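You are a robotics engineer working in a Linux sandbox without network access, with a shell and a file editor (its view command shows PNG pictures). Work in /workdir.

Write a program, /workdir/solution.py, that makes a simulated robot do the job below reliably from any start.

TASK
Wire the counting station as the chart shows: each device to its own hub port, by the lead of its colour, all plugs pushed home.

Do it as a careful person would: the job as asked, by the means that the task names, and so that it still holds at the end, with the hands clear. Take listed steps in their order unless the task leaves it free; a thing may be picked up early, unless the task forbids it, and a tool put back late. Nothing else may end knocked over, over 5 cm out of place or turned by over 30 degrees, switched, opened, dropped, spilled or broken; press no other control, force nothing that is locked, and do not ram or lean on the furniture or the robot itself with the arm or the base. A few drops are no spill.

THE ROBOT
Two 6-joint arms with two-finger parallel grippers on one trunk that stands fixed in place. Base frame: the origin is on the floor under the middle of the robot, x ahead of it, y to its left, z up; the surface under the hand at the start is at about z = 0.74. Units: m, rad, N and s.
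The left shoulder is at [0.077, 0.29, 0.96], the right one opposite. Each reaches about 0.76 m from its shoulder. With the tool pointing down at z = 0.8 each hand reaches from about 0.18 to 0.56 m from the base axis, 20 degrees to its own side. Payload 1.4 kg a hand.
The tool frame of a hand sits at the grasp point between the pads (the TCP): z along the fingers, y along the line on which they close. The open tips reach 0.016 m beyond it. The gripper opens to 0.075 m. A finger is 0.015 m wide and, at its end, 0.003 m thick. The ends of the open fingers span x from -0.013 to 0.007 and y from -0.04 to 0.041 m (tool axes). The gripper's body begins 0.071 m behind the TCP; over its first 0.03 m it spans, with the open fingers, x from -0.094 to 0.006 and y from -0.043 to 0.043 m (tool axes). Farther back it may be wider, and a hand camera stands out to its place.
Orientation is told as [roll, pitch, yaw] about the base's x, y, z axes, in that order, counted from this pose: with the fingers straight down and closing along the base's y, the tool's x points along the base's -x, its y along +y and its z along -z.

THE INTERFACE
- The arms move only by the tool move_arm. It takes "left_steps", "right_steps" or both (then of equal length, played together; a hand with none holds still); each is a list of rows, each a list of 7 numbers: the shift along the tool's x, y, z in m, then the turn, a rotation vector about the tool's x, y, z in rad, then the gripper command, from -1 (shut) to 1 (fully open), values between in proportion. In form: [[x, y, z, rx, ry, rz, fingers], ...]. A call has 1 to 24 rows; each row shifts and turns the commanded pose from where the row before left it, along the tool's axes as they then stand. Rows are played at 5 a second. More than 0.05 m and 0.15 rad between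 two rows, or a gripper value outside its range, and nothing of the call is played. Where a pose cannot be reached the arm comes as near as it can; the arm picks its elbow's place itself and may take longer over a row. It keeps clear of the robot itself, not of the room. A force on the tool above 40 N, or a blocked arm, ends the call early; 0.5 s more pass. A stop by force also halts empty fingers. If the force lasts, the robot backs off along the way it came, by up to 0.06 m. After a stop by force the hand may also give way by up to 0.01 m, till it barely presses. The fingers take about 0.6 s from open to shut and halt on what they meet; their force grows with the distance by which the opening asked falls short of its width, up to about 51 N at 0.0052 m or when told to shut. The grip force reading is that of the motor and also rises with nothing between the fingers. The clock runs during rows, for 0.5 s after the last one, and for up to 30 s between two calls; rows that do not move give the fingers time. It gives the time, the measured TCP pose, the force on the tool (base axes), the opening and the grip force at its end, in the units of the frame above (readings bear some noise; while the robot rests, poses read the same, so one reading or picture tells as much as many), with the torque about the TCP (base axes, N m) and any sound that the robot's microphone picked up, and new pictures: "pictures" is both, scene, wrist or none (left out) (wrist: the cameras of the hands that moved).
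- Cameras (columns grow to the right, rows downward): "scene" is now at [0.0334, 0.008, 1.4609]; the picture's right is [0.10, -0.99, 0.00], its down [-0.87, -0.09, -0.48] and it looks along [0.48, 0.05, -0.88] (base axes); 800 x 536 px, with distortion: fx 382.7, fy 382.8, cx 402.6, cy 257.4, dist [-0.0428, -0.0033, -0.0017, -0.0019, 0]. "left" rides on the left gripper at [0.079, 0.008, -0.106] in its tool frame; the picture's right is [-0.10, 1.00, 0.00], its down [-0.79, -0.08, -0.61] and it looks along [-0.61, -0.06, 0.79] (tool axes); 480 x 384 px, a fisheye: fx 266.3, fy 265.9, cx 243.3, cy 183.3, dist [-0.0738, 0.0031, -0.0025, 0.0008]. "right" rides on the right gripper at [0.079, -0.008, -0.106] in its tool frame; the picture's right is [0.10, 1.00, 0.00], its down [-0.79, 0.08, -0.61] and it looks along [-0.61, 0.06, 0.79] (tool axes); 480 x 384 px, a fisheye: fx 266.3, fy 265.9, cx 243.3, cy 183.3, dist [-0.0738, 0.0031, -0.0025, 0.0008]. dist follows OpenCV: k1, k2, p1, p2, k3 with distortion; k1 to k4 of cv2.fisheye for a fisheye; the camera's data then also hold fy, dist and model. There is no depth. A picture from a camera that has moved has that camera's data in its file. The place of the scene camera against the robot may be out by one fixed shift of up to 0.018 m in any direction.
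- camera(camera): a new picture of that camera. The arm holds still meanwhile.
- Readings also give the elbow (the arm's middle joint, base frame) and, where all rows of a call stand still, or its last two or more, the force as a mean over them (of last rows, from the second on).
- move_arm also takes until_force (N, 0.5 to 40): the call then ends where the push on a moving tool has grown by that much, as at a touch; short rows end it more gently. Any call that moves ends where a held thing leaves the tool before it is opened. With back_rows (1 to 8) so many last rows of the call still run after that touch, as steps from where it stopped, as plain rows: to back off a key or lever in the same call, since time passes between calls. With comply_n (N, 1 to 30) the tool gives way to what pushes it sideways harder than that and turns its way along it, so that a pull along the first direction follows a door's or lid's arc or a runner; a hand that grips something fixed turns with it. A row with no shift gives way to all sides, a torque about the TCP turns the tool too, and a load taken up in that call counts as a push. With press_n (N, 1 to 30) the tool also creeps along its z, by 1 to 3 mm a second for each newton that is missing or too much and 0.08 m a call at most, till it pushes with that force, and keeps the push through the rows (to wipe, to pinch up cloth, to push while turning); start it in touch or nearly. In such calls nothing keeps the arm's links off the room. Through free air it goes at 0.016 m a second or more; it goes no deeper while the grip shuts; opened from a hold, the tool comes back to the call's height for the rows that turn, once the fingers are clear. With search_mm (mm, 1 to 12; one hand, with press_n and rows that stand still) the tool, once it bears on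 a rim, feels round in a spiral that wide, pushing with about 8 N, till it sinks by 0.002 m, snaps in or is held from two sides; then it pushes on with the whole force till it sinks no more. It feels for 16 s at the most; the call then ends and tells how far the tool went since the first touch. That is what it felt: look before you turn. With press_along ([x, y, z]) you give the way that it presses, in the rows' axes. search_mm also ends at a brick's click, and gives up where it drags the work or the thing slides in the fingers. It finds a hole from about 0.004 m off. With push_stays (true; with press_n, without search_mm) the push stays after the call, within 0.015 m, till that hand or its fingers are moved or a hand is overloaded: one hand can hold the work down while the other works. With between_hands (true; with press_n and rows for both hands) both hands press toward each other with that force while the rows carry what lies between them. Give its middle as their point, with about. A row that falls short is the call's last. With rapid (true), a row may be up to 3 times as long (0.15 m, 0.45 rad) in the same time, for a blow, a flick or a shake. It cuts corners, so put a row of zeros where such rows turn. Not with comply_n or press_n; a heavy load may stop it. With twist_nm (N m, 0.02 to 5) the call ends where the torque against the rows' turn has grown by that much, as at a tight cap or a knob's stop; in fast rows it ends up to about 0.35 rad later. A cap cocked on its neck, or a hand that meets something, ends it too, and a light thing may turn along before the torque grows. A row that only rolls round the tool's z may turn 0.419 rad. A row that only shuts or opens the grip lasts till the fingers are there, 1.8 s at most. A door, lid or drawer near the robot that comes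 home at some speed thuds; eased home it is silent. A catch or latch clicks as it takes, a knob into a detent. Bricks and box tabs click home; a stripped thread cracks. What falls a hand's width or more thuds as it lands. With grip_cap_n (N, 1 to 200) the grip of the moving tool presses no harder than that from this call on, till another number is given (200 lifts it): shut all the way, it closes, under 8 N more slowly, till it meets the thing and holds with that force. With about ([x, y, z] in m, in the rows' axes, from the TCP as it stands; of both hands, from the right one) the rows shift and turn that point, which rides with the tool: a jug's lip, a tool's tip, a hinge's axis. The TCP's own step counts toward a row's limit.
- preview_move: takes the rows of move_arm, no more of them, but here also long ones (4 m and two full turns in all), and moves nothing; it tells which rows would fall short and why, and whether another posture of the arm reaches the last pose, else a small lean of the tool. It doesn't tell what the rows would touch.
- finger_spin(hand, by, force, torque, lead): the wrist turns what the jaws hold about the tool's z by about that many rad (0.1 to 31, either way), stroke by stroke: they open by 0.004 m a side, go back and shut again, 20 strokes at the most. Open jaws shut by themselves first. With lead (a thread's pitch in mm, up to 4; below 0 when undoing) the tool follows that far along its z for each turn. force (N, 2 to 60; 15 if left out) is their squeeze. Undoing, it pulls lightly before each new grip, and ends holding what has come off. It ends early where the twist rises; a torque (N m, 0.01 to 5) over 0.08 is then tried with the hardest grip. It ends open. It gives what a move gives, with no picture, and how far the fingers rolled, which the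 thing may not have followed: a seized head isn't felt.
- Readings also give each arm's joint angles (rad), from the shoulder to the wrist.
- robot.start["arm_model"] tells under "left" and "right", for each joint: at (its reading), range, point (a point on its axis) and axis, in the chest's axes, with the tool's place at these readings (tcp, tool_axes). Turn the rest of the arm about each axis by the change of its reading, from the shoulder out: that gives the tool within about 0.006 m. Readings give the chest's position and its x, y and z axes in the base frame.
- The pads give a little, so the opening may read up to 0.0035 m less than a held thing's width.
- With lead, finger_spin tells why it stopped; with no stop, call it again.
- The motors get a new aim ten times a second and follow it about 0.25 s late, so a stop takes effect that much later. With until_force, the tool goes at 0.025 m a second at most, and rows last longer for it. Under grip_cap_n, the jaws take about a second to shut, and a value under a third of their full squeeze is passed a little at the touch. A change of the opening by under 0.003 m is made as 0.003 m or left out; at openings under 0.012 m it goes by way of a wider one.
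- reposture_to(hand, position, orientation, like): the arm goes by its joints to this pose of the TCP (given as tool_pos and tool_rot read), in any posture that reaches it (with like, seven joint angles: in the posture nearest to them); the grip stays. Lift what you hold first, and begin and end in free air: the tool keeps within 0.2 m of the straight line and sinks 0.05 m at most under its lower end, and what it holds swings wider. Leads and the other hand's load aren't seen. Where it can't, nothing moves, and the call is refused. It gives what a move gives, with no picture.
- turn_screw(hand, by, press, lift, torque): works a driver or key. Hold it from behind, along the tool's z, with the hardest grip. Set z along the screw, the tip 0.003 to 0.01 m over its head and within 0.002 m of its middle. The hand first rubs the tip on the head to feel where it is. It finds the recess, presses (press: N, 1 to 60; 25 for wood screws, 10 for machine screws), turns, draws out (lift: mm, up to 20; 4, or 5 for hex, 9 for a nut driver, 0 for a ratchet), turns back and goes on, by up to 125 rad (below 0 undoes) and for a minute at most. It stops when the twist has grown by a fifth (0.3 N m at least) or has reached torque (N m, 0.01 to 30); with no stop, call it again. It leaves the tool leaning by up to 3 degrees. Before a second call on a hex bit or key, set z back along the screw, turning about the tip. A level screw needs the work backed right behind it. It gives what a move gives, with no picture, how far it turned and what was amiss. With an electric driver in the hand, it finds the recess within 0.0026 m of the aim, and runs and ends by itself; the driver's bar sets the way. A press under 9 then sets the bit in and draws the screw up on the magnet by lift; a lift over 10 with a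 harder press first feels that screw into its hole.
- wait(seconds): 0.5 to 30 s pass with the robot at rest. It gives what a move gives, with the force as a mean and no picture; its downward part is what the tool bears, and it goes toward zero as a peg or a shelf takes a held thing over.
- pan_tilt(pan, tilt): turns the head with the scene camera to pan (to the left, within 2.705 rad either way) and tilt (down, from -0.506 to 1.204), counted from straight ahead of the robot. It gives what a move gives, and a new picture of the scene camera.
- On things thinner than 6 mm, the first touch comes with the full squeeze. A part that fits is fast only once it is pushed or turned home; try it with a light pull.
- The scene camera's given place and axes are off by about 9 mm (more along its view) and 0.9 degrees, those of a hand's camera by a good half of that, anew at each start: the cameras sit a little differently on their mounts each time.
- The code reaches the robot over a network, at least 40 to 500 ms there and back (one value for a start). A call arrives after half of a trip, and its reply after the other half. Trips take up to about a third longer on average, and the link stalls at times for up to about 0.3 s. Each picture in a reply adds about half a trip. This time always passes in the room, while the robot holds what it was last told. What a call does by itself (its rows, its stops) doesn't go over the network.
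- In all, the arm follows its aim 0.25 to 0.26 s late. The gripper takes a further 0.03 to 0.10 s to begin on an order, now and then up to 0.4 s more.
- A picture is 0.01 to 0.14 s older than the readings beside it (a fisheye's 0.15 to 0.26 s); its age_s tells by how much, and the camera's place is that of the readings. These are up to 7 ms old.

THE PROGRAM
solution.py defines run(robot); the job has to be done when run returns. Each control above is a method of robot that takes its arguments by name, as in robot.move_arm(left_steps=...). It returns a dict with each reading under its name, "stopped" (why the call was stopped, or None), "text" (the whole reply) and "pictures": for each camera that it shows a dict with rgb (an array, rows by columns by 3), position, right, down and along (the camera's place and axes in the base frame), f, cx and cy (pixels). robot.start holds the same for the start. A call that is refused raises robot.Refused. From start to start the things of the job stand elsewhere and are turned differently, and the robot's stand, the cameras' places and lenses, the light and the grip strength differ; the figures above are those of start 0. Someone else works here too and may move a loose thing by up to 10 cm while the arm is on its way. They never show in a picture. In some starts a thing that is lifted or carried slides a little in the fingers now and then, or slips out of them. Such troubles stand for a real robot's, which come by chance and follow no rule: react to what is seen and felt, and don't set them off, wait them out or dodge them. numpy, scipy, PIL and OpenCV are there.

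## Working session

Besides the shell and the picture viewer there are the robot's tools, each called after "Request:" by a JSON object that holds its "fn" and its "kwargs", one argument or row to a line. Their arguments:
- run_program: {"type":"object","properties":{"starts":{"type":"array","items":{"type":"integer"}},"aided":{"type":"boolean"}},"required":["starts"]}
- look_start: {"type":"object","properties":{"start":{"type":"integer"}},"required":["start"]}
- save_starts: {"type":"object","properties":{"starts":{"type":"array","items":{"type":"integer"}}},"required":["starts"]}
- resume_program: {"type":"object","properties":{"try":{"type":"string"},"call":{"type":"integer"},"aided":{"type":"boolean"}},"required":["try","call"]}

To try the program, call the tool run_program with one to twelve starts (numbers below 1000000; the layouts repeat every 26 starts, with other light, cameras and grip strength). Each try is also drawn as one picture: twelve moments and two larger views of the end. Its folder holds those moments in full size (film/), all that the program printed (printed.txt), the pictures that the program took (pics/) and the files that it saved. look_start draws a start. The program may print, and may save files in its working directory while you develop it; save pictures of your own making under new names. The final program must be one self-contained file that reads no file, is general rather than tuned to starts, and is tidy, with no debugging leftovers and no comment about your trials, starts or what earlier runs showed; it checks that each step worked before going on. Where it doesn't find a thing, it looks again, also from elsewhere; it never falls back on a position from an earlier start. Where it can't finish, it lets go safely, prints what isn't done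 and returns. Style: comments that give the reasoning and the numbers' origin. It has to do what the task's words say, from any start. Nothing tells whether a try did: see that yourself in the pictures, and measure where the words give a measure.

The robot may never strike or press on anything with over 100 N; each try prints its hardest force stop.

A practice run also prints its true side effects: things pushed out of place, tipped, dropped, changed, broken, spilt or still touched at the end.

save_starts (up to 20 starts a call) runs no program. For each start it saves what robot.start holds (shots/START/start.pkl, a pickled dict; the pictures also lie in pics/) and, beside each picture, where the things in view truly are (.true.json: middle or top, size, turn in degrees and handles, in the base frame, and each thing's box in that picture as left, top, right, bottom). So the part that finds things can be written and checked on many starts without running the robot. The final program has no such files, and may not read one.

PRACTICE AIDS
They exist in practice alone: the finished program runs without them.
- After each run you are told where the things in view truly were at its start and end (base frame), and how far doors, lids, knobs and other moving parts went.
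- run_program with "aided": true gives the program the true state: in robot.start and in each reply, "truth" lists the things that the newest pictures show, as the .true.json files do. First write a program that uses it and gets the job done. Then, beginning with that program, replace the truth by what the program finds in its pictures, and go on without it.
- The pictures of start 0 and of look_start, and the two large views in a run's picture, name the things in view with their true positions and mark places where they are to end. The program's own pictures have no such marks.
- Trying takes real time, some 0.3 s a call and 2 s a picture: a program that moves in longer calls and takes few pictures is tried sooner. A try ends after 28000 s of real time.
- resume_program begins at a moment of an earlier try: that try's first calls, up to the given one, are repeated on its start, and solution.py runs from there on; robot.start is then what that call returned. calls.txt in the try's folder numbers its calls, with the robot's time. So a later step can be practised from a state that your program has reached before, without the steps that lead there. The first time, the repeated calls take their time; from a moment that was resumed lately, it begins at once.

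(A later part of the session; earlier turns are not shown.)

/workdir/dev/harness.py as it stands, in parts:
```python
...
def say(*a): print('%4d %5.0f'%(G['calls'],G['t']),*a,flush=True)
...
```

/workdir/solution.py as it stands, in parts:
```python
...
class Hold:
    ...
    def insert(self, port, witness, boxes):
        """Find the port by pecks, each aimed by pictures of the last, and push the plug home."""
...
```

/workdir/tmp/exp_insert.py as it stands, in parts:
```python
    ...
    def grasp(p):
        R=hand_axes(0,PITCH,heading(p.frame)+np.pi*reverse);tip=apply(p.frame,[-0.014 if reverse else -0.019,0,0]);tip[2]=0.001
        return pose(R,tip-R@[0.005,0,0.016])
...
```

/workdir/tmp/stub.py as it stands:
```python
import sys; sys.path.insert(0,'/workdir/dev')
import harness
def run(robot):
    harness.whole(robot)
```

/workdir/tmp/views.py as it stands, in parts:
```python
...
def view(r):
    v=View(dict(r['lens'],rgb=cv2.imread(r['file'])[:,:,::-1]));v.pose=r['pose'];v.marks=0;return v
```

Request:
{"fn": "run_program", "kwargs": {
  "starts": [100,101,102,103,104,105,106,107,108,109,110,111]
}}

```text
start 100: the program ran to its end; ended at 784 s after 367 calls; force stops 0; side effects: none; picture: runs/046_start100/film.png
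truly, at the start (base frame, m): green lead middle [0.627, 0.523, 0.742]; green flat plug middle [0.508, 0.449, 0.745], turned 112.0 degrees; green barrel plug middle [0.49, 0.494, 0.745], turned 112.0 degrees; blue lead middle [0.367, -0.113, 0.742]; blue flat plug middle [0.322, -0.029, 0.745], turned 14.0 degrees; blue jack plug middle [0.368, -0.015, 0.745], turned 14.0 degrees; red lead middle [0.326, 0.181, 0.742]; red flat plug middle [0.359, 0.095, 0.745], turned -174.0 degrees; red square plug middle [0.311, 0.088, 0.746], turned -174.0 degrees; yellow lead middle [0.427, -0.329, 0.742]; yellow flat plug middle [0.317, -0.302, 0.745], turned 95.0 degrees; yellow slim plug middle [0.314, -0.254, 0.744], turned 95.0 degrees
truly, at the end (base frame, m): green lead middle [0.352, 0.179, 0.757]; green flat plug middle [0.446, 0.032, 0.776], turned -90.0 degrees; green barrel plug middle [0.446, 0.325, 0.775], turned -90.0 degrees; blue lead middle [0.37, 0.134, 0.759]; blue flat plug middle [0.446, 0.076, 0.775], turned -91.0 degrees; blue jack plug middle [0.448, 0.19, 0.776], turned -90.0 degrees; red lead middle [0.361, -0.105, 0.759]; red flat plug middle [0.446, -0.056, 0.775], turned -90.0 degrees; red square plug middle [0.448, -0.155, 0.776], turned -90.0 degrees; yellow lead middle [0.339, -0.135, 0.756]; yellow flat plug middle [0.446, -0.012, 0.775], turned -90.0 degrees; yellow slim plug middle [0.445, -0.28, 0.776], turned -90.0 degrees; blank block middle [0.378, -0.591, 0.75], turned -13.0 degrees; letter f block middle [0.376, -0.649, 0.752], turned -78.0 degrees; figure five block middle [0.436, -0.591, 0.752], turned -84.0 degrees; letter r block middle [0.439, -0.644, 0.752], turned -76.0 degrees
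All eight plugs are home.

start 101: the program ran to its end; ended at 863 s after 381 calls; force stops 0; side effects: none; picture: runs/046_start101/film.png
truly, at the start (base frame, m): green lead middle [0.529, 0.42, 0.742]; green flat plug middle [0.419, 0.338, 0.745], turned 85.0 degrees; green barrel plug middle [0.423, 0.386, 0.745], turned 85.0 degrees; blue lead middle [0.397, -0.09, 0.742]; blue flat plug middle [0.366, 0.0, 0.745], turned 5.0 degrees; blue jack plug middle [0.414, 0.007, 0.745], turned 5.0 degrees; red lead middle [0.391, 0.185, 0.742]; red flat plug middle [0.417, 0.097, 0.745], turned -179.0 degrees; red square plug middle [0.369, 0.094, 0.746], turned -179.0 degrees; yellow lead middle [0.601, -0.395, 0.742]; yellow flat plug middle [0.472, -0.428, 0.745], turned 94.0 degrees; yellow slim plug middle [0.47, -0.38, 0.744], turned 94.0 degrees; wiring chart middle [0.696, 0.086, 0.873], turned -101.0 degrees
truly, at the end (base frame, m): green lead middle [0.361, 0.159, 0.758]; green flat plug middle [0.446, 0.032, 0.775], turned -90.0 degrees; green barrel plug middle [0.446, 0.325, 0.775], turned -90.0 degrees; blue lead middle [0.37, 0.134, 0.76]; blue flat plug middle [0.446, 0.076, 0.776], turned -90.0 degrees; blue jack plug middle [0.448, 0.19, 0.776], turned -90.0 degrees; red lead middle [0.361, -0.105, 0.76]; red flat plug middle [0.446, -0.056, 0.776], turned -90.0 degrees; red square plug middle [0.448, -0.155, 0.776], turned -90.0 degrees; yellow lead middle [0.335, -0.146, 0.756]; yellow flat plug middle [0.446, -0.012, 0.775], turned -90.0 degrees; yellow slim plug middle [0.445, -0.28, 0.776], turned -90.0 degrees; blank block middle [0.378, -0.591, 0.75], turned -13.0 degrees; letter f block middle [0.376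, -0.649, 0.752], turned -78.0 degrees; figure five block middle [0.436, -0.591, 0.752], turned -84.0 degrees; letter r block middle [0.439, -0.644, 0.752], turned -76.0 degrees
All eight plugs are home.

start 102: the program ran to its end; ended at 810 s after 386 calls; force stops 0; side effects: none; picture: runs/046_start102/film.png
truly, at the start (base frame, m): green lead middle [0.47, 0.499, 0.742]; green flat plug middle [0.339, 0.45, 0.745], turned 101.0 degrees; green barrel plug middle [0.33, 0.497, 0.745], turned 101.0 degrees; blue lead middle [0.341, -0.109, 0.742]; blue flat plug middle [0.298, -0.024, 0.745], turned 13.0 degrees; blue jack plug middle [0.345, -0.011, 0.745], turned 13.0 degrees; red lead middle [0.424, 0.178, 0.742]; red flat plug middle [0.416, 0.086, 0.745], turned 157.0 degrees; red square plug middle [0.371, 0.102, 0.746], turned 157.0 degrees; yellow lead middle [0.54, -0.467, 0.742]; yellow flat plug middle [0.408, -0.483, 0.745], turned 87.0 degrees; yellow slim plug middle [0.412, -0.436, 0.744], turned 87.0 degrees
truly, at the end (base frame, m): green lead middle [0.353, 0.179, 0.757]; green flat plug middle [0.446, 0.032, 0.776], turned -90.0 degrees; green barrel plug middle [0.446, 0.325, 0.776], turned -90.0 degrees; blue lead middle [0.37, 0.134, 0.76]; blue flat plug middle [0.446, 0.076, 0.776], turned -91.0 degrees; blue jack plug middle [0.448, 0.19, 0.776], turned -90.0 degrees; red lead middle [0.361, -0.108, 0.76]; red flat plug middle [0.446, -0.056, 0.776], turned -90.0 degrees; red square plug middle [0.448, -0.155, 0.776], turned -90.0 degrees; yellow lead middle [0.335, -0.146, 0.756]; yellow flat plug middle [0.446, -0.012, 0.776], turned -90.0 degrees; yellow slim plug middle [0.445, -0.28, 0.776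], turned -90.0 degrees; blank block middle [0.378, -0.591, 0.75], turned -13.0 degrees; letter f block middle [0.376, -0.649, 0.752], turned -78.0 degrees; figure five block middle [0.436, -0.591, 0.752], turned -84.0 degrees; letter r block middle [0.439, -0.644, 0.752], turned -76.0 degrees
All eight plugs are home.

start 103: the program ran to its end; ended at 767 s after 382 calls; force stops 0; side effects: none; picture: runs/046_start103/film.png
truly, at the start (base frame, m): green lead middle [0.453, 0.39, 0.742]; green flat plug middle [0.319, 0.34, 0.745], turned 80.0 degrees; green barrel plug middle [0.328, 0.388, 0.745], turned 80.0 degrees; blue lead middle [0.383, -0.239, 0.742]; blue flat plug middle [0.335, -0.157, 0.745], turned 16.0 degrees; blue jack plug middle [0.38, -0.141, 0.745], turned 16.0 degrees; red lead middle [0.388, 0.069, 0.742]; red flat plug middle [0.389, -0.023, 0.745], turned 165.0 degrees; red square plug middle [0.342, -0.012, 0.746], turned 165.0 degrees; yellow lead middle [0.463, -0.346, 0.744]; yellow flat plug middle [0.349, -0.34, 0.745], turned 104.0 degrees; yellow slim plug middle [0.338, -0.293, 0.744], turned 104.0 degrees
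truly, at the end (base frame, m): green lead middle [0.355, 0.181, 0.757]; green flat plug middle [0.446, 0.032, 0.775], turned -90.0 degrees; green barrel plug middle [0.446, 0.325, 0.775], turned -90.0 degrees; blue lead middle [0.37, 0.134, 0.76]; blue flat plug middle [0.446, 0.076, 0.775], turned -90.0 degrees; blue jack plug middle [0.448, 0.19, 0.776], turned -90.0 degrees; red lead middle [0.361, -0.105, 0.76]; red flat plug middle [0.446, -0.056, 0.776], turned -90.0 degrees; red square plug middle [0.448, -0.155, 0.776], turned -90.0 degrees; yellow lead middle [0.34, -0.133, 0.757]; yellow flat plug middle [0.446, -0.012, 0.775], turned -90.0 degrees; yellow slim plug middle [0.444, -0.28, 0.775], turned -90.0 degrees; blank block middle [0.378, -0.591, 0.75], turned -13.0 degrees; letter f block middle [0.376, -0.649, 0.752], turned -78.0 degrees; figure five block middle [0.436, -0.591, 0.752], turned -84.0 degrees; letter r block middle [0.439, -0.644, 0.752], turned -76.0 degrees
All eight plugs are home.

start 104: the program ran to its end; ended at 902 s after 381 calls; force stops 0; side effects: none; picture: runs/046_start104/film.png
truly, at the start (base frame, m): green lead middle [0.471, 0.413, 0.744]; green flat plug middle [0.395, 0.313, 0.745], turned 71.0 degrees; green barrel plug middle [0.41, 0.359, 0.745], turned 71.0 degrees; blue lead middle [0.368, -0.11, 0.742]; blue flat plug middle [0.345, -0.018, 0.745], turned 0.0 degrees; blue jack plug middle [0.393, -0.015, 0.745], turned 0.0 degrees; red lead middle [0.401, 0.227, 0.742]; red flat plug middle [0.394, 0.135, 0.745], turned 160.0 degrees; red square plug middle [0.348, 0.15, 0.746], turned 160.0 degrees; yellow lead middle [0.468, -0.372, 0.742]; yellow flat plug middle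 [0.335, -0.363, 0.745], turned 76.0 degrees; yellow slim plug middle [0.348, -0.317, 0.744], turned 76.0 degrees
truly, at the end (base frame, m): green lead middle [0.411, 0.157, 0.76]; green flat plug middle [0.446, 0.032, 0.775], turned -90.0 degrees; green barrel plug middle [0.446, 0.325, 0.775], turned -90.0 degrees; blue lead middle [0.374, 0.127, 0.759]; blue flat plug middle [0.446, 0.076, 0.776], turned -90.0 degrees; blue jack plug middle [0.448, 0.19, 0.776], turned -90.0 degrees; red lead middle [0.361, -0.106, 0.761]; red flat plug middle [0.446, -0.056, 0.776], turned -90.0 degrees; red square plug middle [0.448, -0.155, 0.776], turned -90.0 degrees; yellow lead middle [0.335, -0.146, 0.756]; yellow flat plug middle [0.446, -0.012, 0.775], turned -90.0 degrees; yellow slim plug middle [0.445, -0.28, 0.775], turned -90.0 degrees; blank block middle [0.378, -0.591, 0.75], turned -13.0 degrees; letter f block middle [0.376, -0.649, 0.752], turned -78.0 degrees; figure five block middle [0.436, -0.591, 0.752], turned -84.0 degrees; letter r block middle [0.439, -0.644, 0.752], turned -76.0 degrees
All eight plugs are home.

start 105: the program ran to its end; ended at 831 s after 396 calls; force stops 1, the hardest at 40 N; side effects: none; picture: runs/046_start105/film.png
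truly, at the start (base frame, m): green lead middle [0.523, 0.374, 0.742]; green flat plug middle [0.384, 0.393, 0.745], turned 72.0 degrees; green barrel plug middle [0.399, 0.439, 0.745], turned 72.0 degrees; blue lead middle [0.329, -0.183, 0.742]; blue flat plug middle [0.299, -0.093, 0.745], turned 4.0 degrees; blue jack plug middle [0.346, -0.087, 0.745], turned 4.0 degrees; red lead middle [0.375, 0.154, 0.742]; red flat plug middle [0.342, 0.068, 0.745], turned 144.0 degrees; red square plug middle [0.302, 0.094, 0.746], turned 144.0 degrees; yellow lead middle [0.5, -0.469, 0.742]; yellow flat plug middle [0.37, -0.5, 0.745], turned 93.0 degrees; yellow slim plug middle [0.369, -0.452, 0.744], turned 93.0 degrees
truly, at the end (base frame, m): green lead middle [0.352, 0.129, 0.757]; green flat plug middle [0.446, -0.018, 0.776], turned -90.0 degrees; green barrel plug middle [0.446, 0.275, 0.775], turned -90.0 degrees; blue lead middle [0.37, 0.084, 0.76]; blue flat plug middle [0.446, 0.026, 0.776], turned -90.0 degrees; blue jack plug middle [0.448, 0.14, 0.776], turned -90.0 degrees; red lead middle [0.361, -0.155, 0.761]; red flat plug middle [0.446, -0.106, 0.776], turned -90.0 degrees; red square plug middle [0.448, -0.205, 0.776], turned -90.0 degrees; yellow lead middle [0.335, -0.196, 0.756]; yellow flat plug middle [0.446, -0.062, 0.776], turned -90.0 degrees; yellow slim plug middle [0.445, -0.33, 0.776], turned -90.0 degrees; blank block middle [0.378, -0.641, 0.75], turned -13.0 degrees; figure five block middle [0.436, -0.641, 0.752], turned -84.0 degrees; letter f block middle [0.376, -0.699, 0.752], turned -78.0 degrees; letter r block middle [0.439, -0.694, 0.752], turned -76.0 degrees
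All eight plugs are home.

start 106: the program ran to its end; ended at 861 s after 405 calls; force stops 1, the hardest at 40 N; side effects: none; picture: runs/046_start106/film.png
truly, at the start (base frame, m): green lead middle [0.492, 0.402, 0.742]; green flat plug middle [0.383, 0.317, 0.745], turned 80.0 degrees; green barrel plug middle [0.391, 0.364, 0.745], turned 80.0 degrees; blue lead middle [0.373, -0.084, 0.742]; blue flat plug middle [0.307, -0.016, 0.745], turned 29.0 degrees; blue jack plug middle [0.348, 0.01, 0.745], turned 29.0 degrees; red lead middle [0.379, 0.167, 0.742]; red flat plug middle [0.349, 0.081, 0.745], turned 145.0 degrees; red square plug middle [0.308, 0.107, 0.746], turned 145.0 degrees; yellow lead middle [0.463, -0.378, 0.742]; yellow flat plug middle [0.354, -0.44, 0.745], turned 123.0 degrees; yellow slim plug middle [0.329, -0.399, 0.744], turned 123.0 degrees
truly, at the end (base frame, m): green lead middle [0.363, 0.174, 0.76]; green flat plug middle [0.446, 0.032, 0.776], turned -90.0 degrees; green barrel plug middle [0.446, 0.325, 0.775], turned -90.0 degrees; blue lead middle [0.37, 0.134, 0.759]; blue flat plug middle [0.446, 0.076, 0.775], turned -90.0 degrees; blue jack plug middle [0.448, 0.19, 0.776], turned -90.0 degrees; red lead middle [0.361, -0.105, 0.76]; red flat plug middle [0.446, -0.056, 0.776], turned -90.0 degrees; red square plug middle [0.448, -0.155, 0.776], turned -90.0 degrees; yellow lead middle [0.335, -0.14, 0.757]; yellow flat plug middle [0.446, -0.012, 0.776], turned -90.0 degrees; yellow slim plug middle [0.444, -0.28, 0.776], turned -90.0 degrees; blank block middle [0.378, -0.591, 0.75], turned -13.0 degrees; letter f block middle [0.376, -0.649, 0.752], turned -78.0 degrees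; figure five block middle [0.436, -0.591, 0.752], turned -84.0 degrees; figure seven block middle [0.374, -0.707, 0.752], turned -87.0 degrees
All eight plugs are home.

start 107: the program ran to its end; ended at 730 s after 348 calls; force stops 0; side effects: none; picture: runs/046_start107/film.png
truly, at the start (base frame, m): green lead middle [0.515, 0.461, 0.742]; green flat plug middle [0.387, 0.405, 0.745], turned 104.0 degrees; green barrel plug middle [0.376, 0.452, 0.745], turned 104.0 degrees; blue lead middle [0.372, -0.198, 0.742]; blue flat plug middle [0.365, -0.103, 0.745], turned -10.0 degrees; blue jack plug middle [0.413, -0.11, 0.745], turned -10.0 degrees; red lead middle [0.398, 0.213, 0.742]; red flat plug middle [0.415, 0.123, 0.745], turned 176.0 degrees; red square plug middle [0.367, 0.125, 0.746], turned 176.0 degrees; yellow lead middle [0.55, -0.385, 0.742]; yellow flat plug middle [0.436, -0.454, 0.745], turned 111.0 degrees; yellow slim plug middle [0.42, -0.409, 0.744], turned 111.0 degrees
truly, at the end (base frame, m): green lead middle [0.352, 0.179, 0.757]; green flat plug middle [0.446, 0.032, 0.776], turned -90.0 degrees; green barrel plug middle [0.446, 0.325, 0.775], turned -90.0 degrees; blue lead middle [0.37, 0.134, 0.759]; blue flat plug middle [0.446, 0.076, 0.775], turned -90.0 degrees; blue jack plug middle [0.448, 0.19, 0.776], turned -90.0 degrees; red lead middle [0.361, -0.105, 0.76]; red flat plug middle [0.446, -0.056, 0.776], turned -90.0 degrees; red square plug middle [0.448, -0.155, 0.776], turned -90.0 degrees; yellow lead middle [0.335, -0.146, 0.756]; yellow flat plug middle [0.446, -0.012, 0.775], turned -90.0 degrees; yellow slim plug middle [0.445, -0.28, 0.776], turned -90.0 degrees;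 blank block middle [0.378, -0.591, 0.75], turned -13.0 degrees; letter f block middle [0.376, -0.649, 0.752], turned -78.0 degrees; figure five block middle [0.436, -0.591, 0.752], turned -84.0 degrees; letter r block middle [0.439, -0.644, 0.752], turned -76.0 degrees
All eight plugs are home.

start 108: the program ran to its end; ended at 897 s after 438 calls; force stops 0; side effects: none; picture: runs/046_start108/film.png
truly, at the start (base frame, m): green lead middle [0.548, 0.398, 0.742]; green flat plug middle [0.405, 0.407, 0.745], turned 59.0 degrees; green barrel plug middle [0.429, 0.449, 0.745], turned 59.0 degrees; blue lead middle [0.424, -0.251, 0.742]; blue flat plug middle [0.376, -0.169, 0.745], turned 16.0 degrees; blue jack plug middle [0.421, -0.153, 0.745], turned 16.0 degrees; red lead middle [0.318, 0.162, 0.742]; red flat plug middle [0.349, 0.075, 0.745], turned -176.0 degrees; red square plug middle [0.301, 0.069, 0.746], turned -176.0 degrees; yellow lead middle [0.445, -0.327, 0.745]; yellow flat plug middle [0.374, -0.299, 0.745], turned 128.0 degrees; yellow slim plug middle [0.346, -0.261, 0.744], turned 128.0 degrees
truly, at the end (base frame, m): green lead middle [0.355, 0.181, 0.757]; green flat plug middle [0.446, 0.032, 0.776], turned -90.0 degrees; green barrel plug middle [0.446, 0.325, 0.775], turned -90.0 degrees; blue lead middle [0.371, 0.134, 0.759]; blue flat plug middle [0.446, 0.076, 0.776], turned -90.0 degrees; blue jack plug middle [0.448, 0.19, 0.776], turned -90.0 degrees; red lead middle [0.361, -0.105, 0.76]; red flat plug middle [0.446, -0.056, 0.775], turned -90.0 degrees; red square plug middle [0.448, -0.155, 0.776], turned -90.0 degrees; yellow lead middle [0.409, -0.094, 0.777]; yellow flat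 plug middle [0.446, -0.012, 0.776], turned -90.0 degrees; yellow slim plug middle [0.445, -0.28, 0.776], turned -90.0 degrees; blank block middle [0.378, -0.591, 0.75], turned -13.0 degrees; letter f block middle [0.376, -0.649, 0.752], turned -78.0 degrees; figure five block middle [0.436, -0.591, 0.752], turned -84.0 degrees; letter r block middle [0.439, -0.644, 0.752], turned -76.0 degrees
All eight plugs are home.

start 109: the program ran to its end; ended at 1034 s after 528 calls; force stops 1, the hardest at 47 N; side effects: none; picture: runs/046_start109/film.png
truly, at the start (base frame, m): green lead middle [0.59, 0.441, 0.742]; green flat plug middle [0.457, 0.399, 0.745], turned 98.0 degrees; green barrel plug middle [0.45, 0.447, 0.745], turned 98.0 degrees; blue lead middle [0.348, -0.149, 0.742]; blue flat plug middle [0.296, -0.069, 0.745], turned 19.0 degrees; blue jack plug middle [0.341, -0.051, 0.745], turned 19.0 degrees; red lead middle [0.395, 0.203, 0.742]; red flat plug middle [0.374, 0.114, 0.745], turned 151.0 degrees; red square plug middle [0.331, 0.135, 0.746], turned 151.0 degrees; yellow lead middle [0.43, -0.342, 0.742]; yellow flat plug middle [0.309, -0.336, 0.745], turned 97.0 degrees; yellow slim plug middle [0.305, -0.288, 0.744], turned 97.0 degrees
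truly, at the end (base frame, m): green lead middle [0.357, 0.181, 0.764]; green flat plug middle [0.446, 0.032, 0.776], turned -90.0 degrees; green barrel plug middle [0.446, 0.325, 0.776], turned 27.0 degrees; blue lead middle [0.37, 0.134, 0.76]; blue flat plug middle [0.446, 0.076, 0.775], turned -90.0 degrees; blue jack plug middle [0.448, 0.19, 0.776], turned -90.0 degrees; red lead middle [0.361, -0.105, 0.761]; red flat plug middle [0.446, -0.056, 0.776], turned -90.0 degrees; red square plug middle [0.448, -0.155, 0.776], turned -90.0 degrees; yellow lead middle [0.337, -0.137, 0.756]; yellow flat plug middle [0.446, -0.012, 0.775], turned -90.0 degrees; yellow slim plug middle [0.445, -0.28, 0.776], turned -90.0 degrees; blank block middle [0.378, -0.591, 0.75], turned -13.0 degrees; letter f block middle [0.376, -0.649, 0.752], turned -78.0 degrees; figure five block middle [0.436, -0.591, 0.752], turned -84.0 degrees; letter r block middle [0.439, -0.644, 0.752], turned -76.0 degrees
Setback: the plug is not between the fingers
Setback: the plug is not between the fingers
Setback: the plug is not between the fingers
Setback: the plug is not between the fingers
Setback: the fingers do not come down beside the plug
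Setback: the left hand cannot reach [-0.035  0.326  0.021]
Setback: no grasp reaches the plug
All eight plugs are home.

start 110: the program ran to its end; ended at 916 s after 405 calls; force stops 0; side effects: none; picture: runs/046_start110/film.png
truly, at the start (base frame, m): green lead middle [0.46, 0.335, 0.742]; green flat plug middle [0.329, 0.284, 0.745], turned 68.0 degrees; green barrel plug middle [0.347, 0.329, 0.745], turned 68.0 degrees; blue lead middle [0.374, -0.195, 0.742]; blue flat plug middle [0.379, -0.1, 0.745], turned -18.0 degrees; blue jack plug middle [0.426, -0.112, 0.745], turned -18.0 degrees; red lead middle [0.385, 0.132, 0.742]; red flat plug middle [0.388, 0.04, 0.745], turned 167.0 degrees; red square plug middle [0.341, 0.049, 0.746], turned 167.0 degrees; yellow lead middle [0.516, -0.432, 0.742]; yellow flat plug middle [0.409, -0.393, 0.745], turned 82.0 degrees; yellow slim plug middle [0.417, -0.346, 0.744], turned 82.0 degrees
truly, at the end (base frame, m): green lead middle [0.358, 0.131, 0.759]; green flat plug middle [0.446, -0.018, 0.776], turned -90.0 degrees; green barrel plug middle [0.446, 0.275, 0.776], turned -90.0 degrees; blue lead middle [0.37, 0.084, 0.759]; blue flat plug middle [0.446, 0.026, 0.776], turned -90.0 degrees; blue jack plug middle [0.448, 0.14, 0.776], turned -90.0 degrees; red lead middle [0.361, -0.155, 0.761]; red flat plug middle [0.446, -0.106, 0.776], turned -90.0 degrees; red square plug middle [0.448, -0.205, 0.776], turned -90.0 degrees; yellow lead middle [0.345, -0.18, 0.756]; yellow flat plug middle [0.446, -0.062, 0.775], turned -90.0 degrees; yellow slim plug middle [0.445, -0.33, 0.776], turned -90.0 degrees; blank block middle [0.378, -0.641, 0.75], turned -13.0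 degrees; figure five block middle [0.436, -0.641, 0.752], turned -84.0 degrees; letter f block middle [0.376, -0.699, 0.752], turned -78.0 degrees; letter r block middle [0.439, -0.694, 0.752], turned -76.0 degrees
Setback: the plug is not between the fingers
Setback: the plug is not between the fingers
All eight plugs are home.

start 111: the program ran to its end; ended at 911 s after 404 calls; force stops 0; side effects: none; picture: runs/046_start111/film.png
truly, at the start (base frame, m): green lead middle [0.461, 0.383, 0.742]; green flat plug middle [0.338, 0.317, 0.745], turned 75.0 degrees; green barrel plug middle [0.35, 0.364, 0.745], turned 75.0 degrees; blue lead middle [0.335, -0.203, 0.742]; blue flat plug middle [0.368, -0.114, 0.745], turned -35.0 degrees; blue jack plug middle [0.409, -0.139, 0.745], turned -35.0 degrees; red lead middle [0.342, 0.073, 0.742]; red flat plug middle [0.344, -0.019, 0.745], turned 166.0 degrees; red square plug middle [0.297, -0.009, 0.746], turned 166.0 degrees; yellow lead middle [0.458, -0.356, 0.742]; yellow flat plug middle [0.334, -0.376, 0.745], turned 102.0 degrees; yellow slim plug middle [0.325, -0.329, 0.744], turned 102.0 degrees
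truly, at the end (base frame, m): green lead middle [0.358, 0.181, 0.758]; green flat plug middle [0.446, 0.032, 0.776], turned -90.0 degrees; green barrel plug middle [0.446, 0.325, 0.776], turned -90.0 degrees; blue lead middle [0.371, 0.134, 0.76]; blue flat plug middle [0.446, 0.076, 0.776], turned -90.0 degrees; blue jack plug middle [0.448, 0.19, 0.776], turned -90.0 degrees; red lead middle [0.361, -0.105, 0.759]; red flat plug middle [0.446, -0.056, 0.776], turned -90.0 degrees; red square plug middle [0.448, -0.155, 0.775], turned -90.0 degrees; yellow lead middle [0.336, -0.139, 0.757]; yellow flat plug middle [0.446, -0.012, 0.775], turned -90.0 degrees; yellow slim plug middle [0.445, -0.28, 0.776], turned -91.0 degrees; blank block middle [0.378, -0.591, 0.75], turned -13.0 degrees; letter f block middle [0.376, -0.649, 0.752], turned -78.0 degrees; figure five block middle [0.436, -0.591, 0.752], turned -84.0 degrees; letter r block middle [0.439, -0.644, 0.752], turned -76.0 degrees
All eight plugs are home.
```

```bash
cd /workdir; cp solution.py tmp/final_046.py; ls runs/046_start109 runs/046_start109/film; ls runs/046_start109/pics | grep -v json | tr '\n' ' '; cat runs/046_start109/printed.txt
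```

```text
runs/046_start109:
calls.txt
film
film.png
pics
printed.txt
solution.py

runs/046_start109/film:
00_0s.png
01_61s.png
02_100s.png
03_186s.png
04_278s.png
05_411s.png
06_481s.png
07_603s.png
08_678s.png
09_849s.png
10_950s.png
11_1034s.png
000_left.png 000_right.png 000_scene.png 006_scene.png 007_left.png 008_left.png 010_left.png 011_left.png 013_left.png 014_left.png 015_left.png 019_right.png 021_right.png 022_right.png 023_right.png 025_right.png 029_scene.png 030_scene.png 031_right.png 035_right.png 045_right.png 061_scene.png 062_scene.png 063_left.png 067_left.png 076_left.png 090_scene.png 091_scene.png 092_scene.png 093_right.png 106_scene.png 107_right.png 111_right.png 118_right.png 119_left.png 120_right.png 121_left.png 122_right.png 124_left.png 125_right.png 126_left.png 127_right.png 134_right.png 138_scene.png 139_right.png 141_right.png 148_right.png 149_left.png 150_right.png 151_left.png 152_right.png 154_left.png 155_right.png 156_left.png 157_right.png 158_left.png 161_right.png 167_right.png 171_scene.png 172_left.png 175_left.png 182_left.png 183_right.png 184_left.png 185_right.png 186_left.png 187_right.png 188_left.png 189_right.png 191_left.png 197_left.png 201_scene.png 202_left.png 206_left.png 213_left.png 214_right.png 215_left.png 216_right.png 217_left.png 218_right.png 219_left.png 220_right.png 221_left.png 223_right.png 231_left.png 235_scene.png 236_right.png 240_right.png 243_right.png 251_right.png 264_scene.png 265_right.png 268_right.png 275_right.png 285_scene.png 286_scene.png 287_right.png 290_right.png 296_right.png 297_left.png 298_right.png 299_left.png 300_right.png 302_left.png 303_right.png 304_left.png 305_right.png 311_right.png 314_scene.png 315_right.png 317_right.png 323_right.png 324_left.png 325_right.png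 326_left.png 327_right.png 328_left.png 329_right.png 331_left.png 332_right.png 338_right.png 341_scene.png 342_left.png 345_left.png 350_scene.png 351_left.png 355_left.png 360_scene.png 361_left.png 364_left.png 369_scene.png 370_left.png 373_left.png 380_left.png 391_scene.png 392_left.png 395_left.png 401_left.png 402_right.png 403_left.png 404_right.png 405_left.png 406_right.png 407_left.png 408_right.png 409_left.png 411_right.png 419_left.png 422_scene.png 423_left.png 427_left.png 430_left.png 433_scene.png 434_left.png 438_left.png 443_left.png 447_left.png 450_scene.png 451_left.png 455_left.png 460_left.png 464_left.png 468_left.png 473_left.png 474_left.png 476_left.png 479_right.png 480_right.png 483_scene.png 484_left.png 485_left.png 486_left.png 489_scene.png 490_left.png 491_left.png 495_left.png 506_scene.png 507_left.png 510_left.png 516_left.png 517_right.png 518_left.png 519_right.png 520_left.png 521_right.png 522_left.png 523_right.png 524_left.png 530_left.png 531_left.png 533_left.png 534_left.png 535_left.png 538_right.png 539_right.png 542_scene.png 543_left.png 545_left.png 551_left.png 552_right.png 553_left.png 554_right.png 555_left.png 556_right.png 557_left.png 558_right.png 559_left.png 565_left.png 566_left.png 567_left.png 571_right.png 572_right.png Setback: the plug is not between the fingers
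Setback: the plug is not between the fingers
Setback: the plug is not between the fingers
Setback: the plug is not between the fingers
Setback: the fingers do not come down beside the plug
Setback: the left hand cannot reach [-0.035  0.326  0.021]
Setback: no grasp reaches the plug
All eight plugs are home.
```

View /workdir/runs/046_start109/film.png

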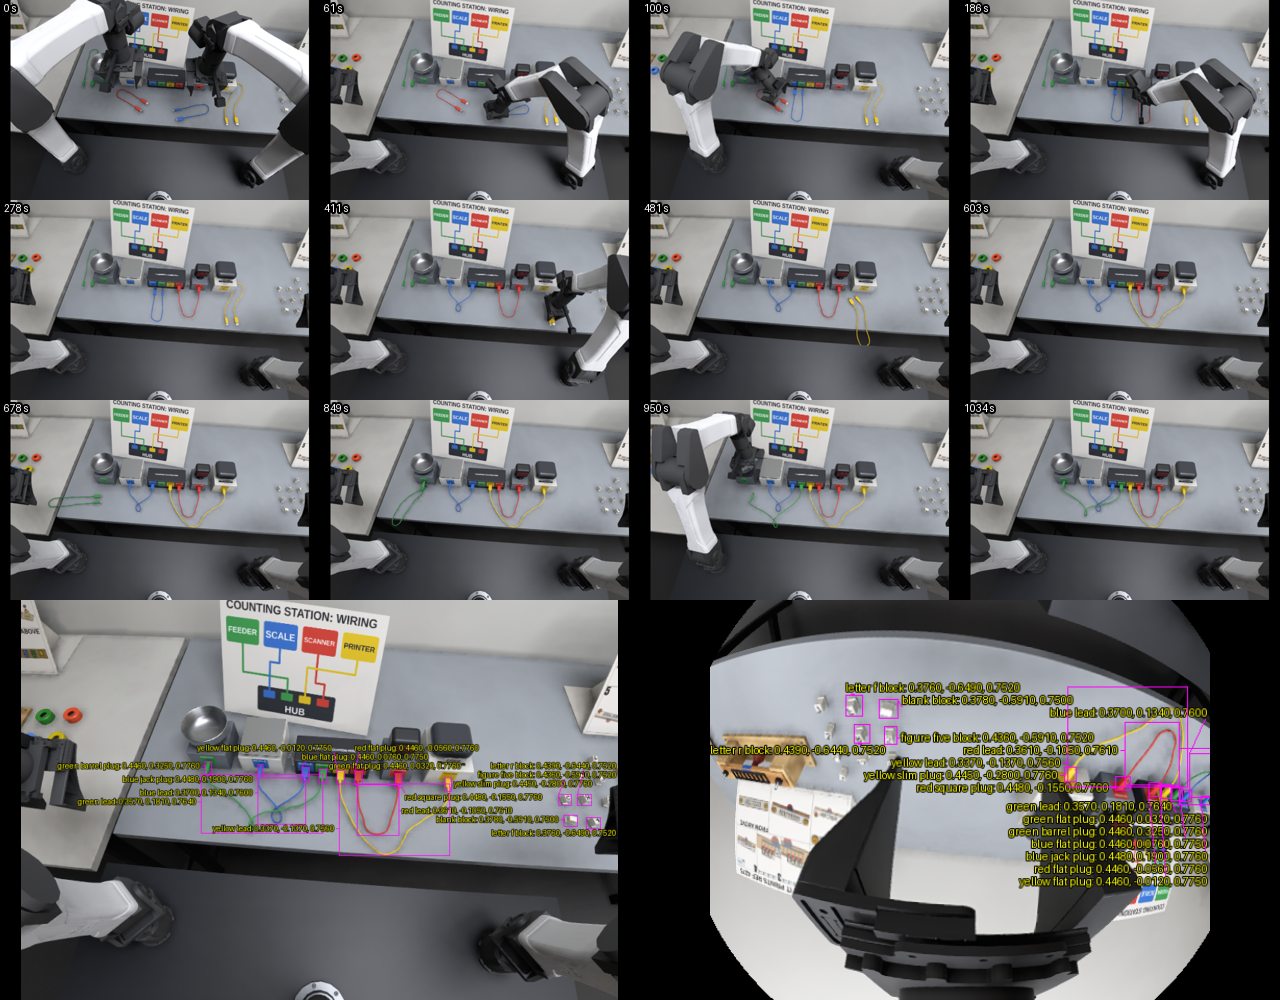

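```bash
cd /workdir; cat > tmp/pics.py <<'E'
import sys,glob,cv2,numpy as np,os
d=sys.argv[1];rs=[tuple(map(int,(x.split('-')*2)[:2])) for x in sys.argv[2].split(',')];n=int(sys.argv[3])
F=[f for f in sorted(glob.glob('/workdir/runs/%s/pics/*.png'%d)) if any(a<=int(os.path.basename(f)[:3])<=b for a,b in rs)]
w=1560//n;h=w*4//5;T=[]
for f in F:
    im=cv2.imread(f)
    if 'scene' in f: im=im[120:400,100:450] if len(sys.argv)<5 else im[120:400,350:700]
    else: im=im[::-1,::-1]
    im=cv2.resize(im,(w,h),interpolation=cv2.INTER_AREA);cv2.putText(im,os.path.basename(f),(4,16),0,0.55,(0,255,255),2);T.append(im)
while len(T)%n: T.append(T[0]*0)
cv2.imwrite('/workdir/tmp/b.png',np.vstack([np.hstack(T[i:i+n]) for i in range(0,len(T),n)]))
E
python3 tmp/pics.py 046_start109 341-395 4
```

```text
(no output)
```

View /workdir/tmp/b.png

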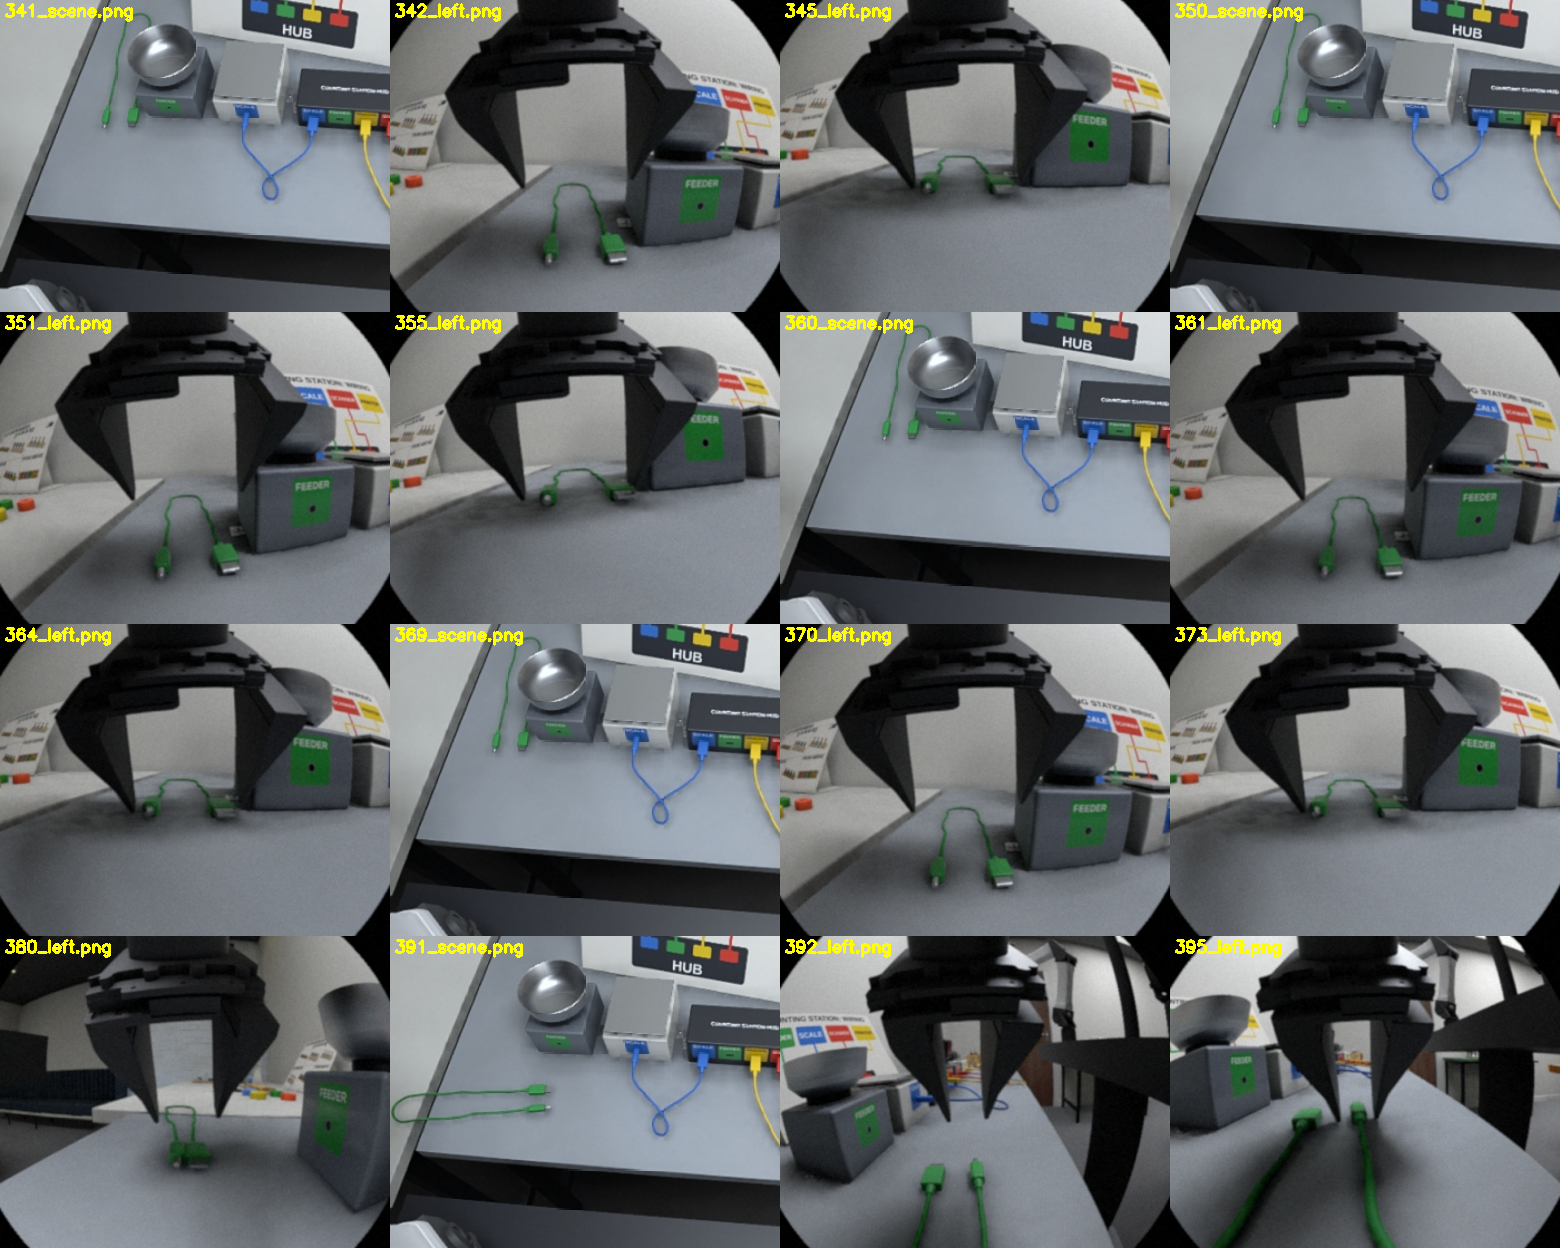

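```bash
cd /workdir; python3 tmp/pics.py 046_start109 401,409-510 5
```

```text
(no output)
```

View /workdir/tmp/b.png

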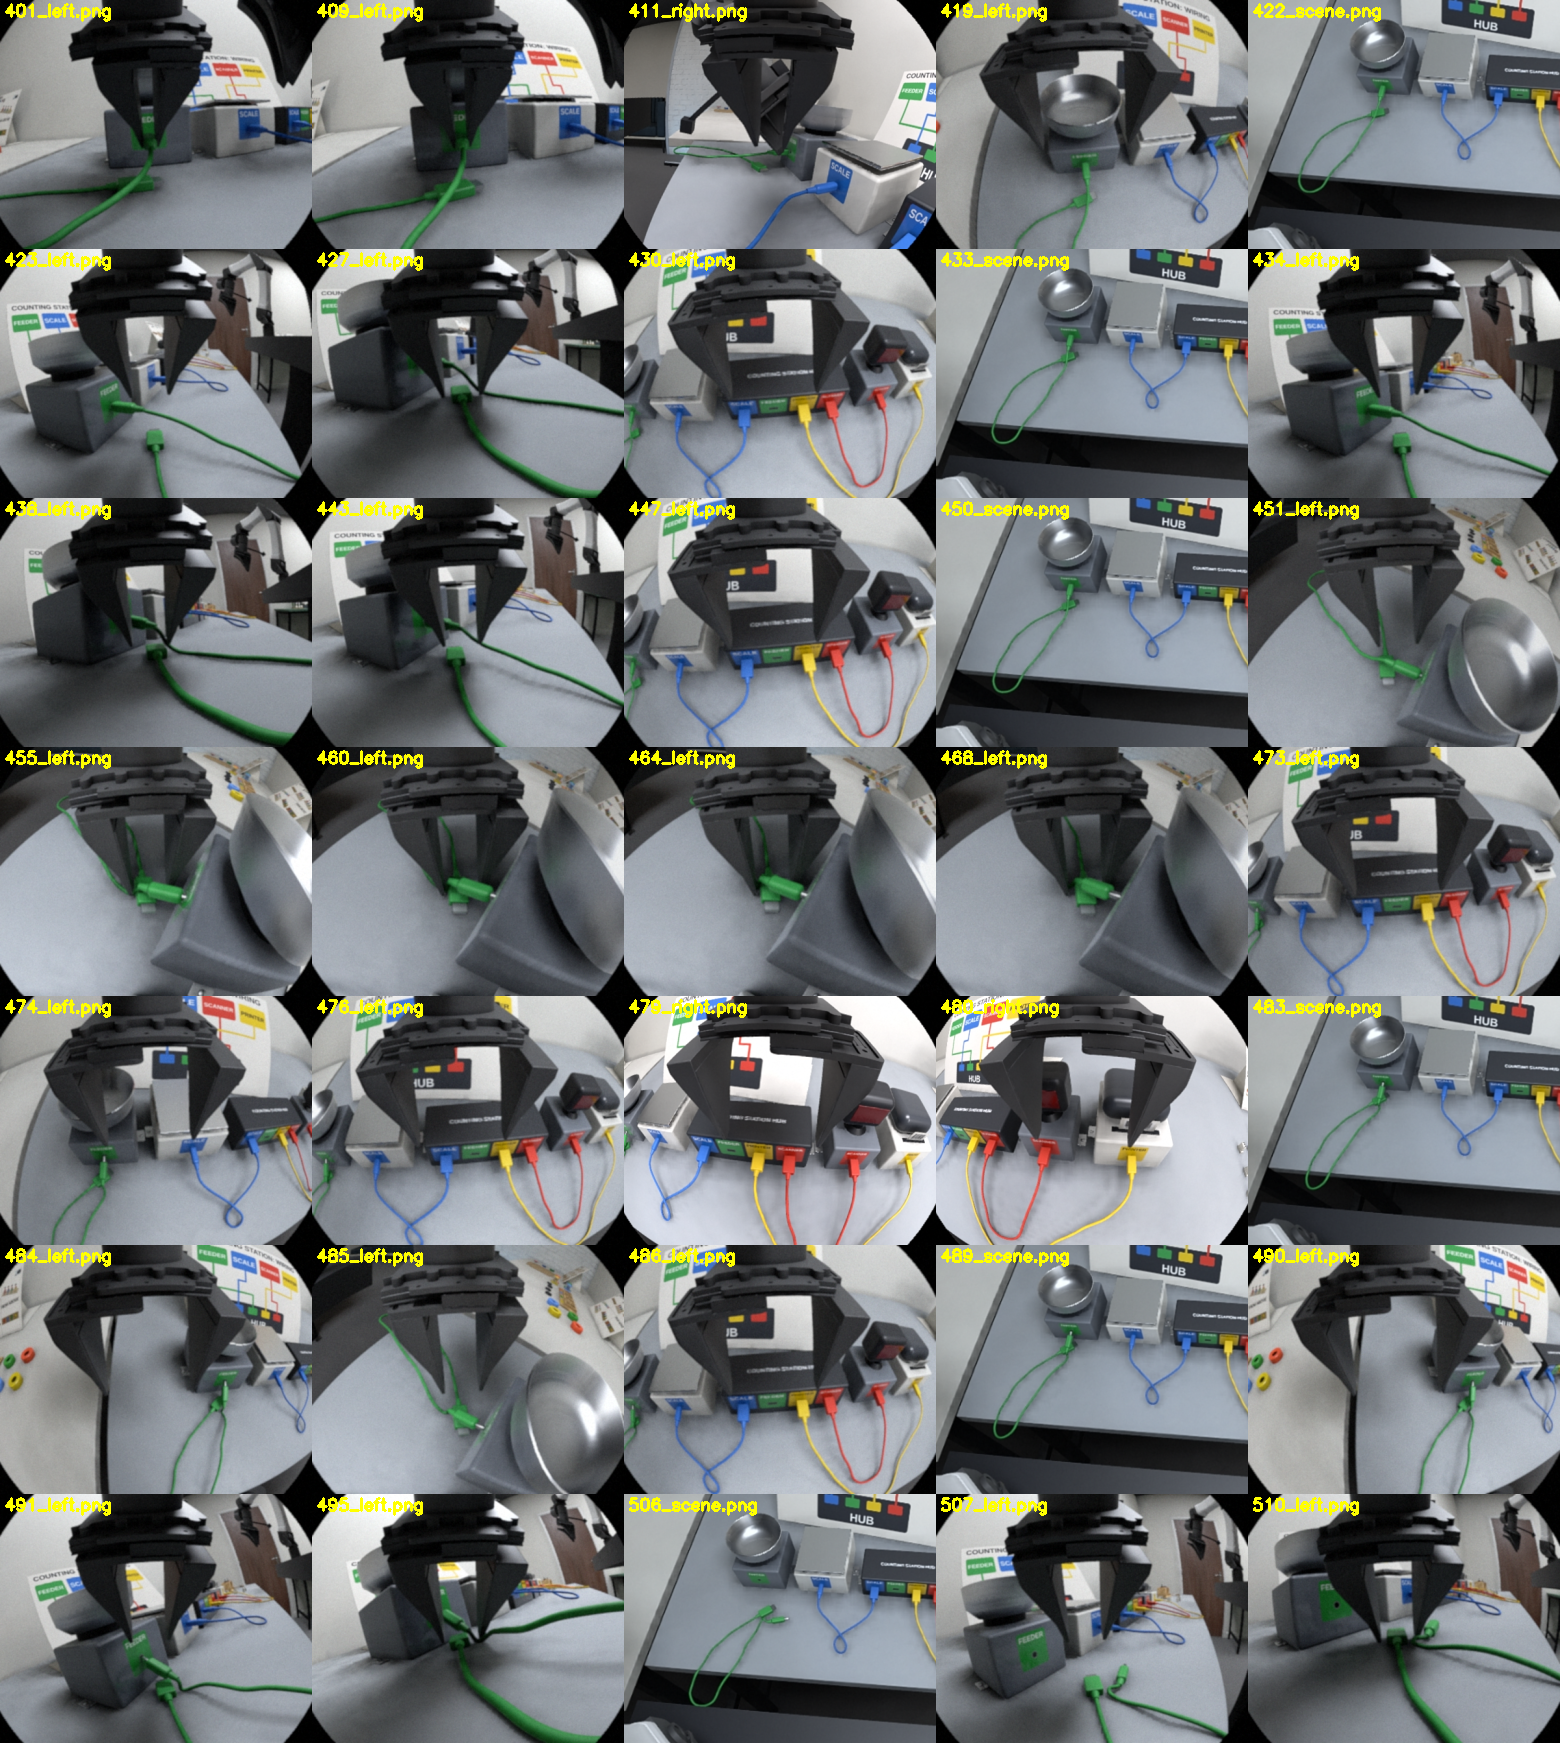

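```bash
cd /workdir; cat >> dev/harness.py <<'E'
def spy_fit(cls):
    f=cls.fit_lying
    def g(self,view,doubt,hidden=None if cls is Plug else 0):
        top=isinstance(doubt,tuple) and not G.get('infit')
        if top: G['infit']=1
        try:
            r=f(self,view,doubt,hidden)
            if top:
                loose=f(self,view,0.0025,hidden)
                say('  takefit',self.kind,'along',doubt[0],'marks',view.marks,'m %.2f loose %.2f'%(r.match,loose.match),'moved',((r.middle-self.middle)*1000).round(1),((loose.middle-self.middle)*1000).round(1),[(round(p.match,2),round(p.support)) for p in getattr(r,'plugs',[r])])
                pickle.dump((self,view.lens,view.pose,view.marks,(hidden>0.5),doubt,G['job'].hold.grasp[1:],G['job'].hold.arm.pose),open('tf_%03d.pkl'%G['calls'],'wb'))
            return r
        finally:
            if top: G['infit']=0
    cls.fit_lying=g
spy_fit(Plug);spy_fit(Pair)
E
cp tmp/stub.py solution.py; python3 -c "
import sys;sys.path.insert(0,'dev');import sol,harness"; python3 tmp/pics.py 046_start110 0-0 4; ls runs/046_start110/pics | grep png | tr '\n' ' '
```

```text
000_left.png 000_right.png 000_scene.png 006_scene.png 007_left.png 008_left.png 010_left.png 011_left.png 013_left.png 014_left.png 018_right.png 019_right.png 021_right.png 022_right.png 024_right.png 028_scene.png 029_scene.png 030_right.png 035_right.png 044_right.png 058_scene.png 059_scene.png 060_left.png 064_left.png 073_left.png 089_scene.png 090_scene.png 091_scene.png 092_right.png 096_right.png 103_right.png 104_left.png 105_right.png 106_left.png 107_right.png 109_left.png 110_right.png 111_left.png 112_right.png 114_left.png 115_right.png 116_left.png 117_right.png 124_right.png 128_scene.png 129_right.png 132_right.png 139_right.png 140_left.png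 141_right.png 142_left.png 144_right.png 145_left.png 146_right.png 147_left.png 148_right.png 150_left.png 159_right.png 162_scene.png 163_left.png 167_left.png 174_left.png 175_right.png 176_left.png 177_right.png 178_left.png 179_right.png 181_left.png 182_right.png 183_left.png 184_right.png 185_left.png 192_left.png 195_scene.png 196_left.png 199_left.png 202_left.png 206_scene.png 207_left.png 210_left.png 213_left.png 217_scene.png 218_left.png 221_left.png 228_left.png 229_right.png 230_left.png 231_right.png 232_left.png 233_right.png 234_left.png 235_right.png 236_left.png 243_left.png 246_scene.png 247_right.png 250_right.png 258_right.png 269_scene.png 270_right.png 273_right.png 280_right.png 290_scene.png 291_scene.png 292_right.png 295_right.png 301_right.png 302_left.png 303_right.png 305_left.png 306_right.png 307_left.png 308_right.png 309_left.png 310_right.png 316_right.png 320_scene.png 321_right.png 324_right.png 330_right.png 331_left.png 332_right.png 333_left.png 334_right.png 335_left.png 336_right.png 338_left.png 339_right.png 345_right.png 348_scene.png 349_left.png 352_left.png 359_left.png 370_scene.png 371_left.png 374_left.png 380_left.png 391_scene.png 392_scene.png 393_left.png 395_left.png 401_left.png 402_right.png 403_left.png 404_right.png 405_left.png 406_right.png 407_left.png 408_right.png 409_left.png 416_left.png 419_scene.png 420_left.png 423_left.png 429_left.png 430_right.png 431_left.png 432_right.png 433_left.png 434_right.png 435_left.png 436_right.png 437_left.png 444_left.png 445_left.png 446_left.png 449_right.png 450_right.png 
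```

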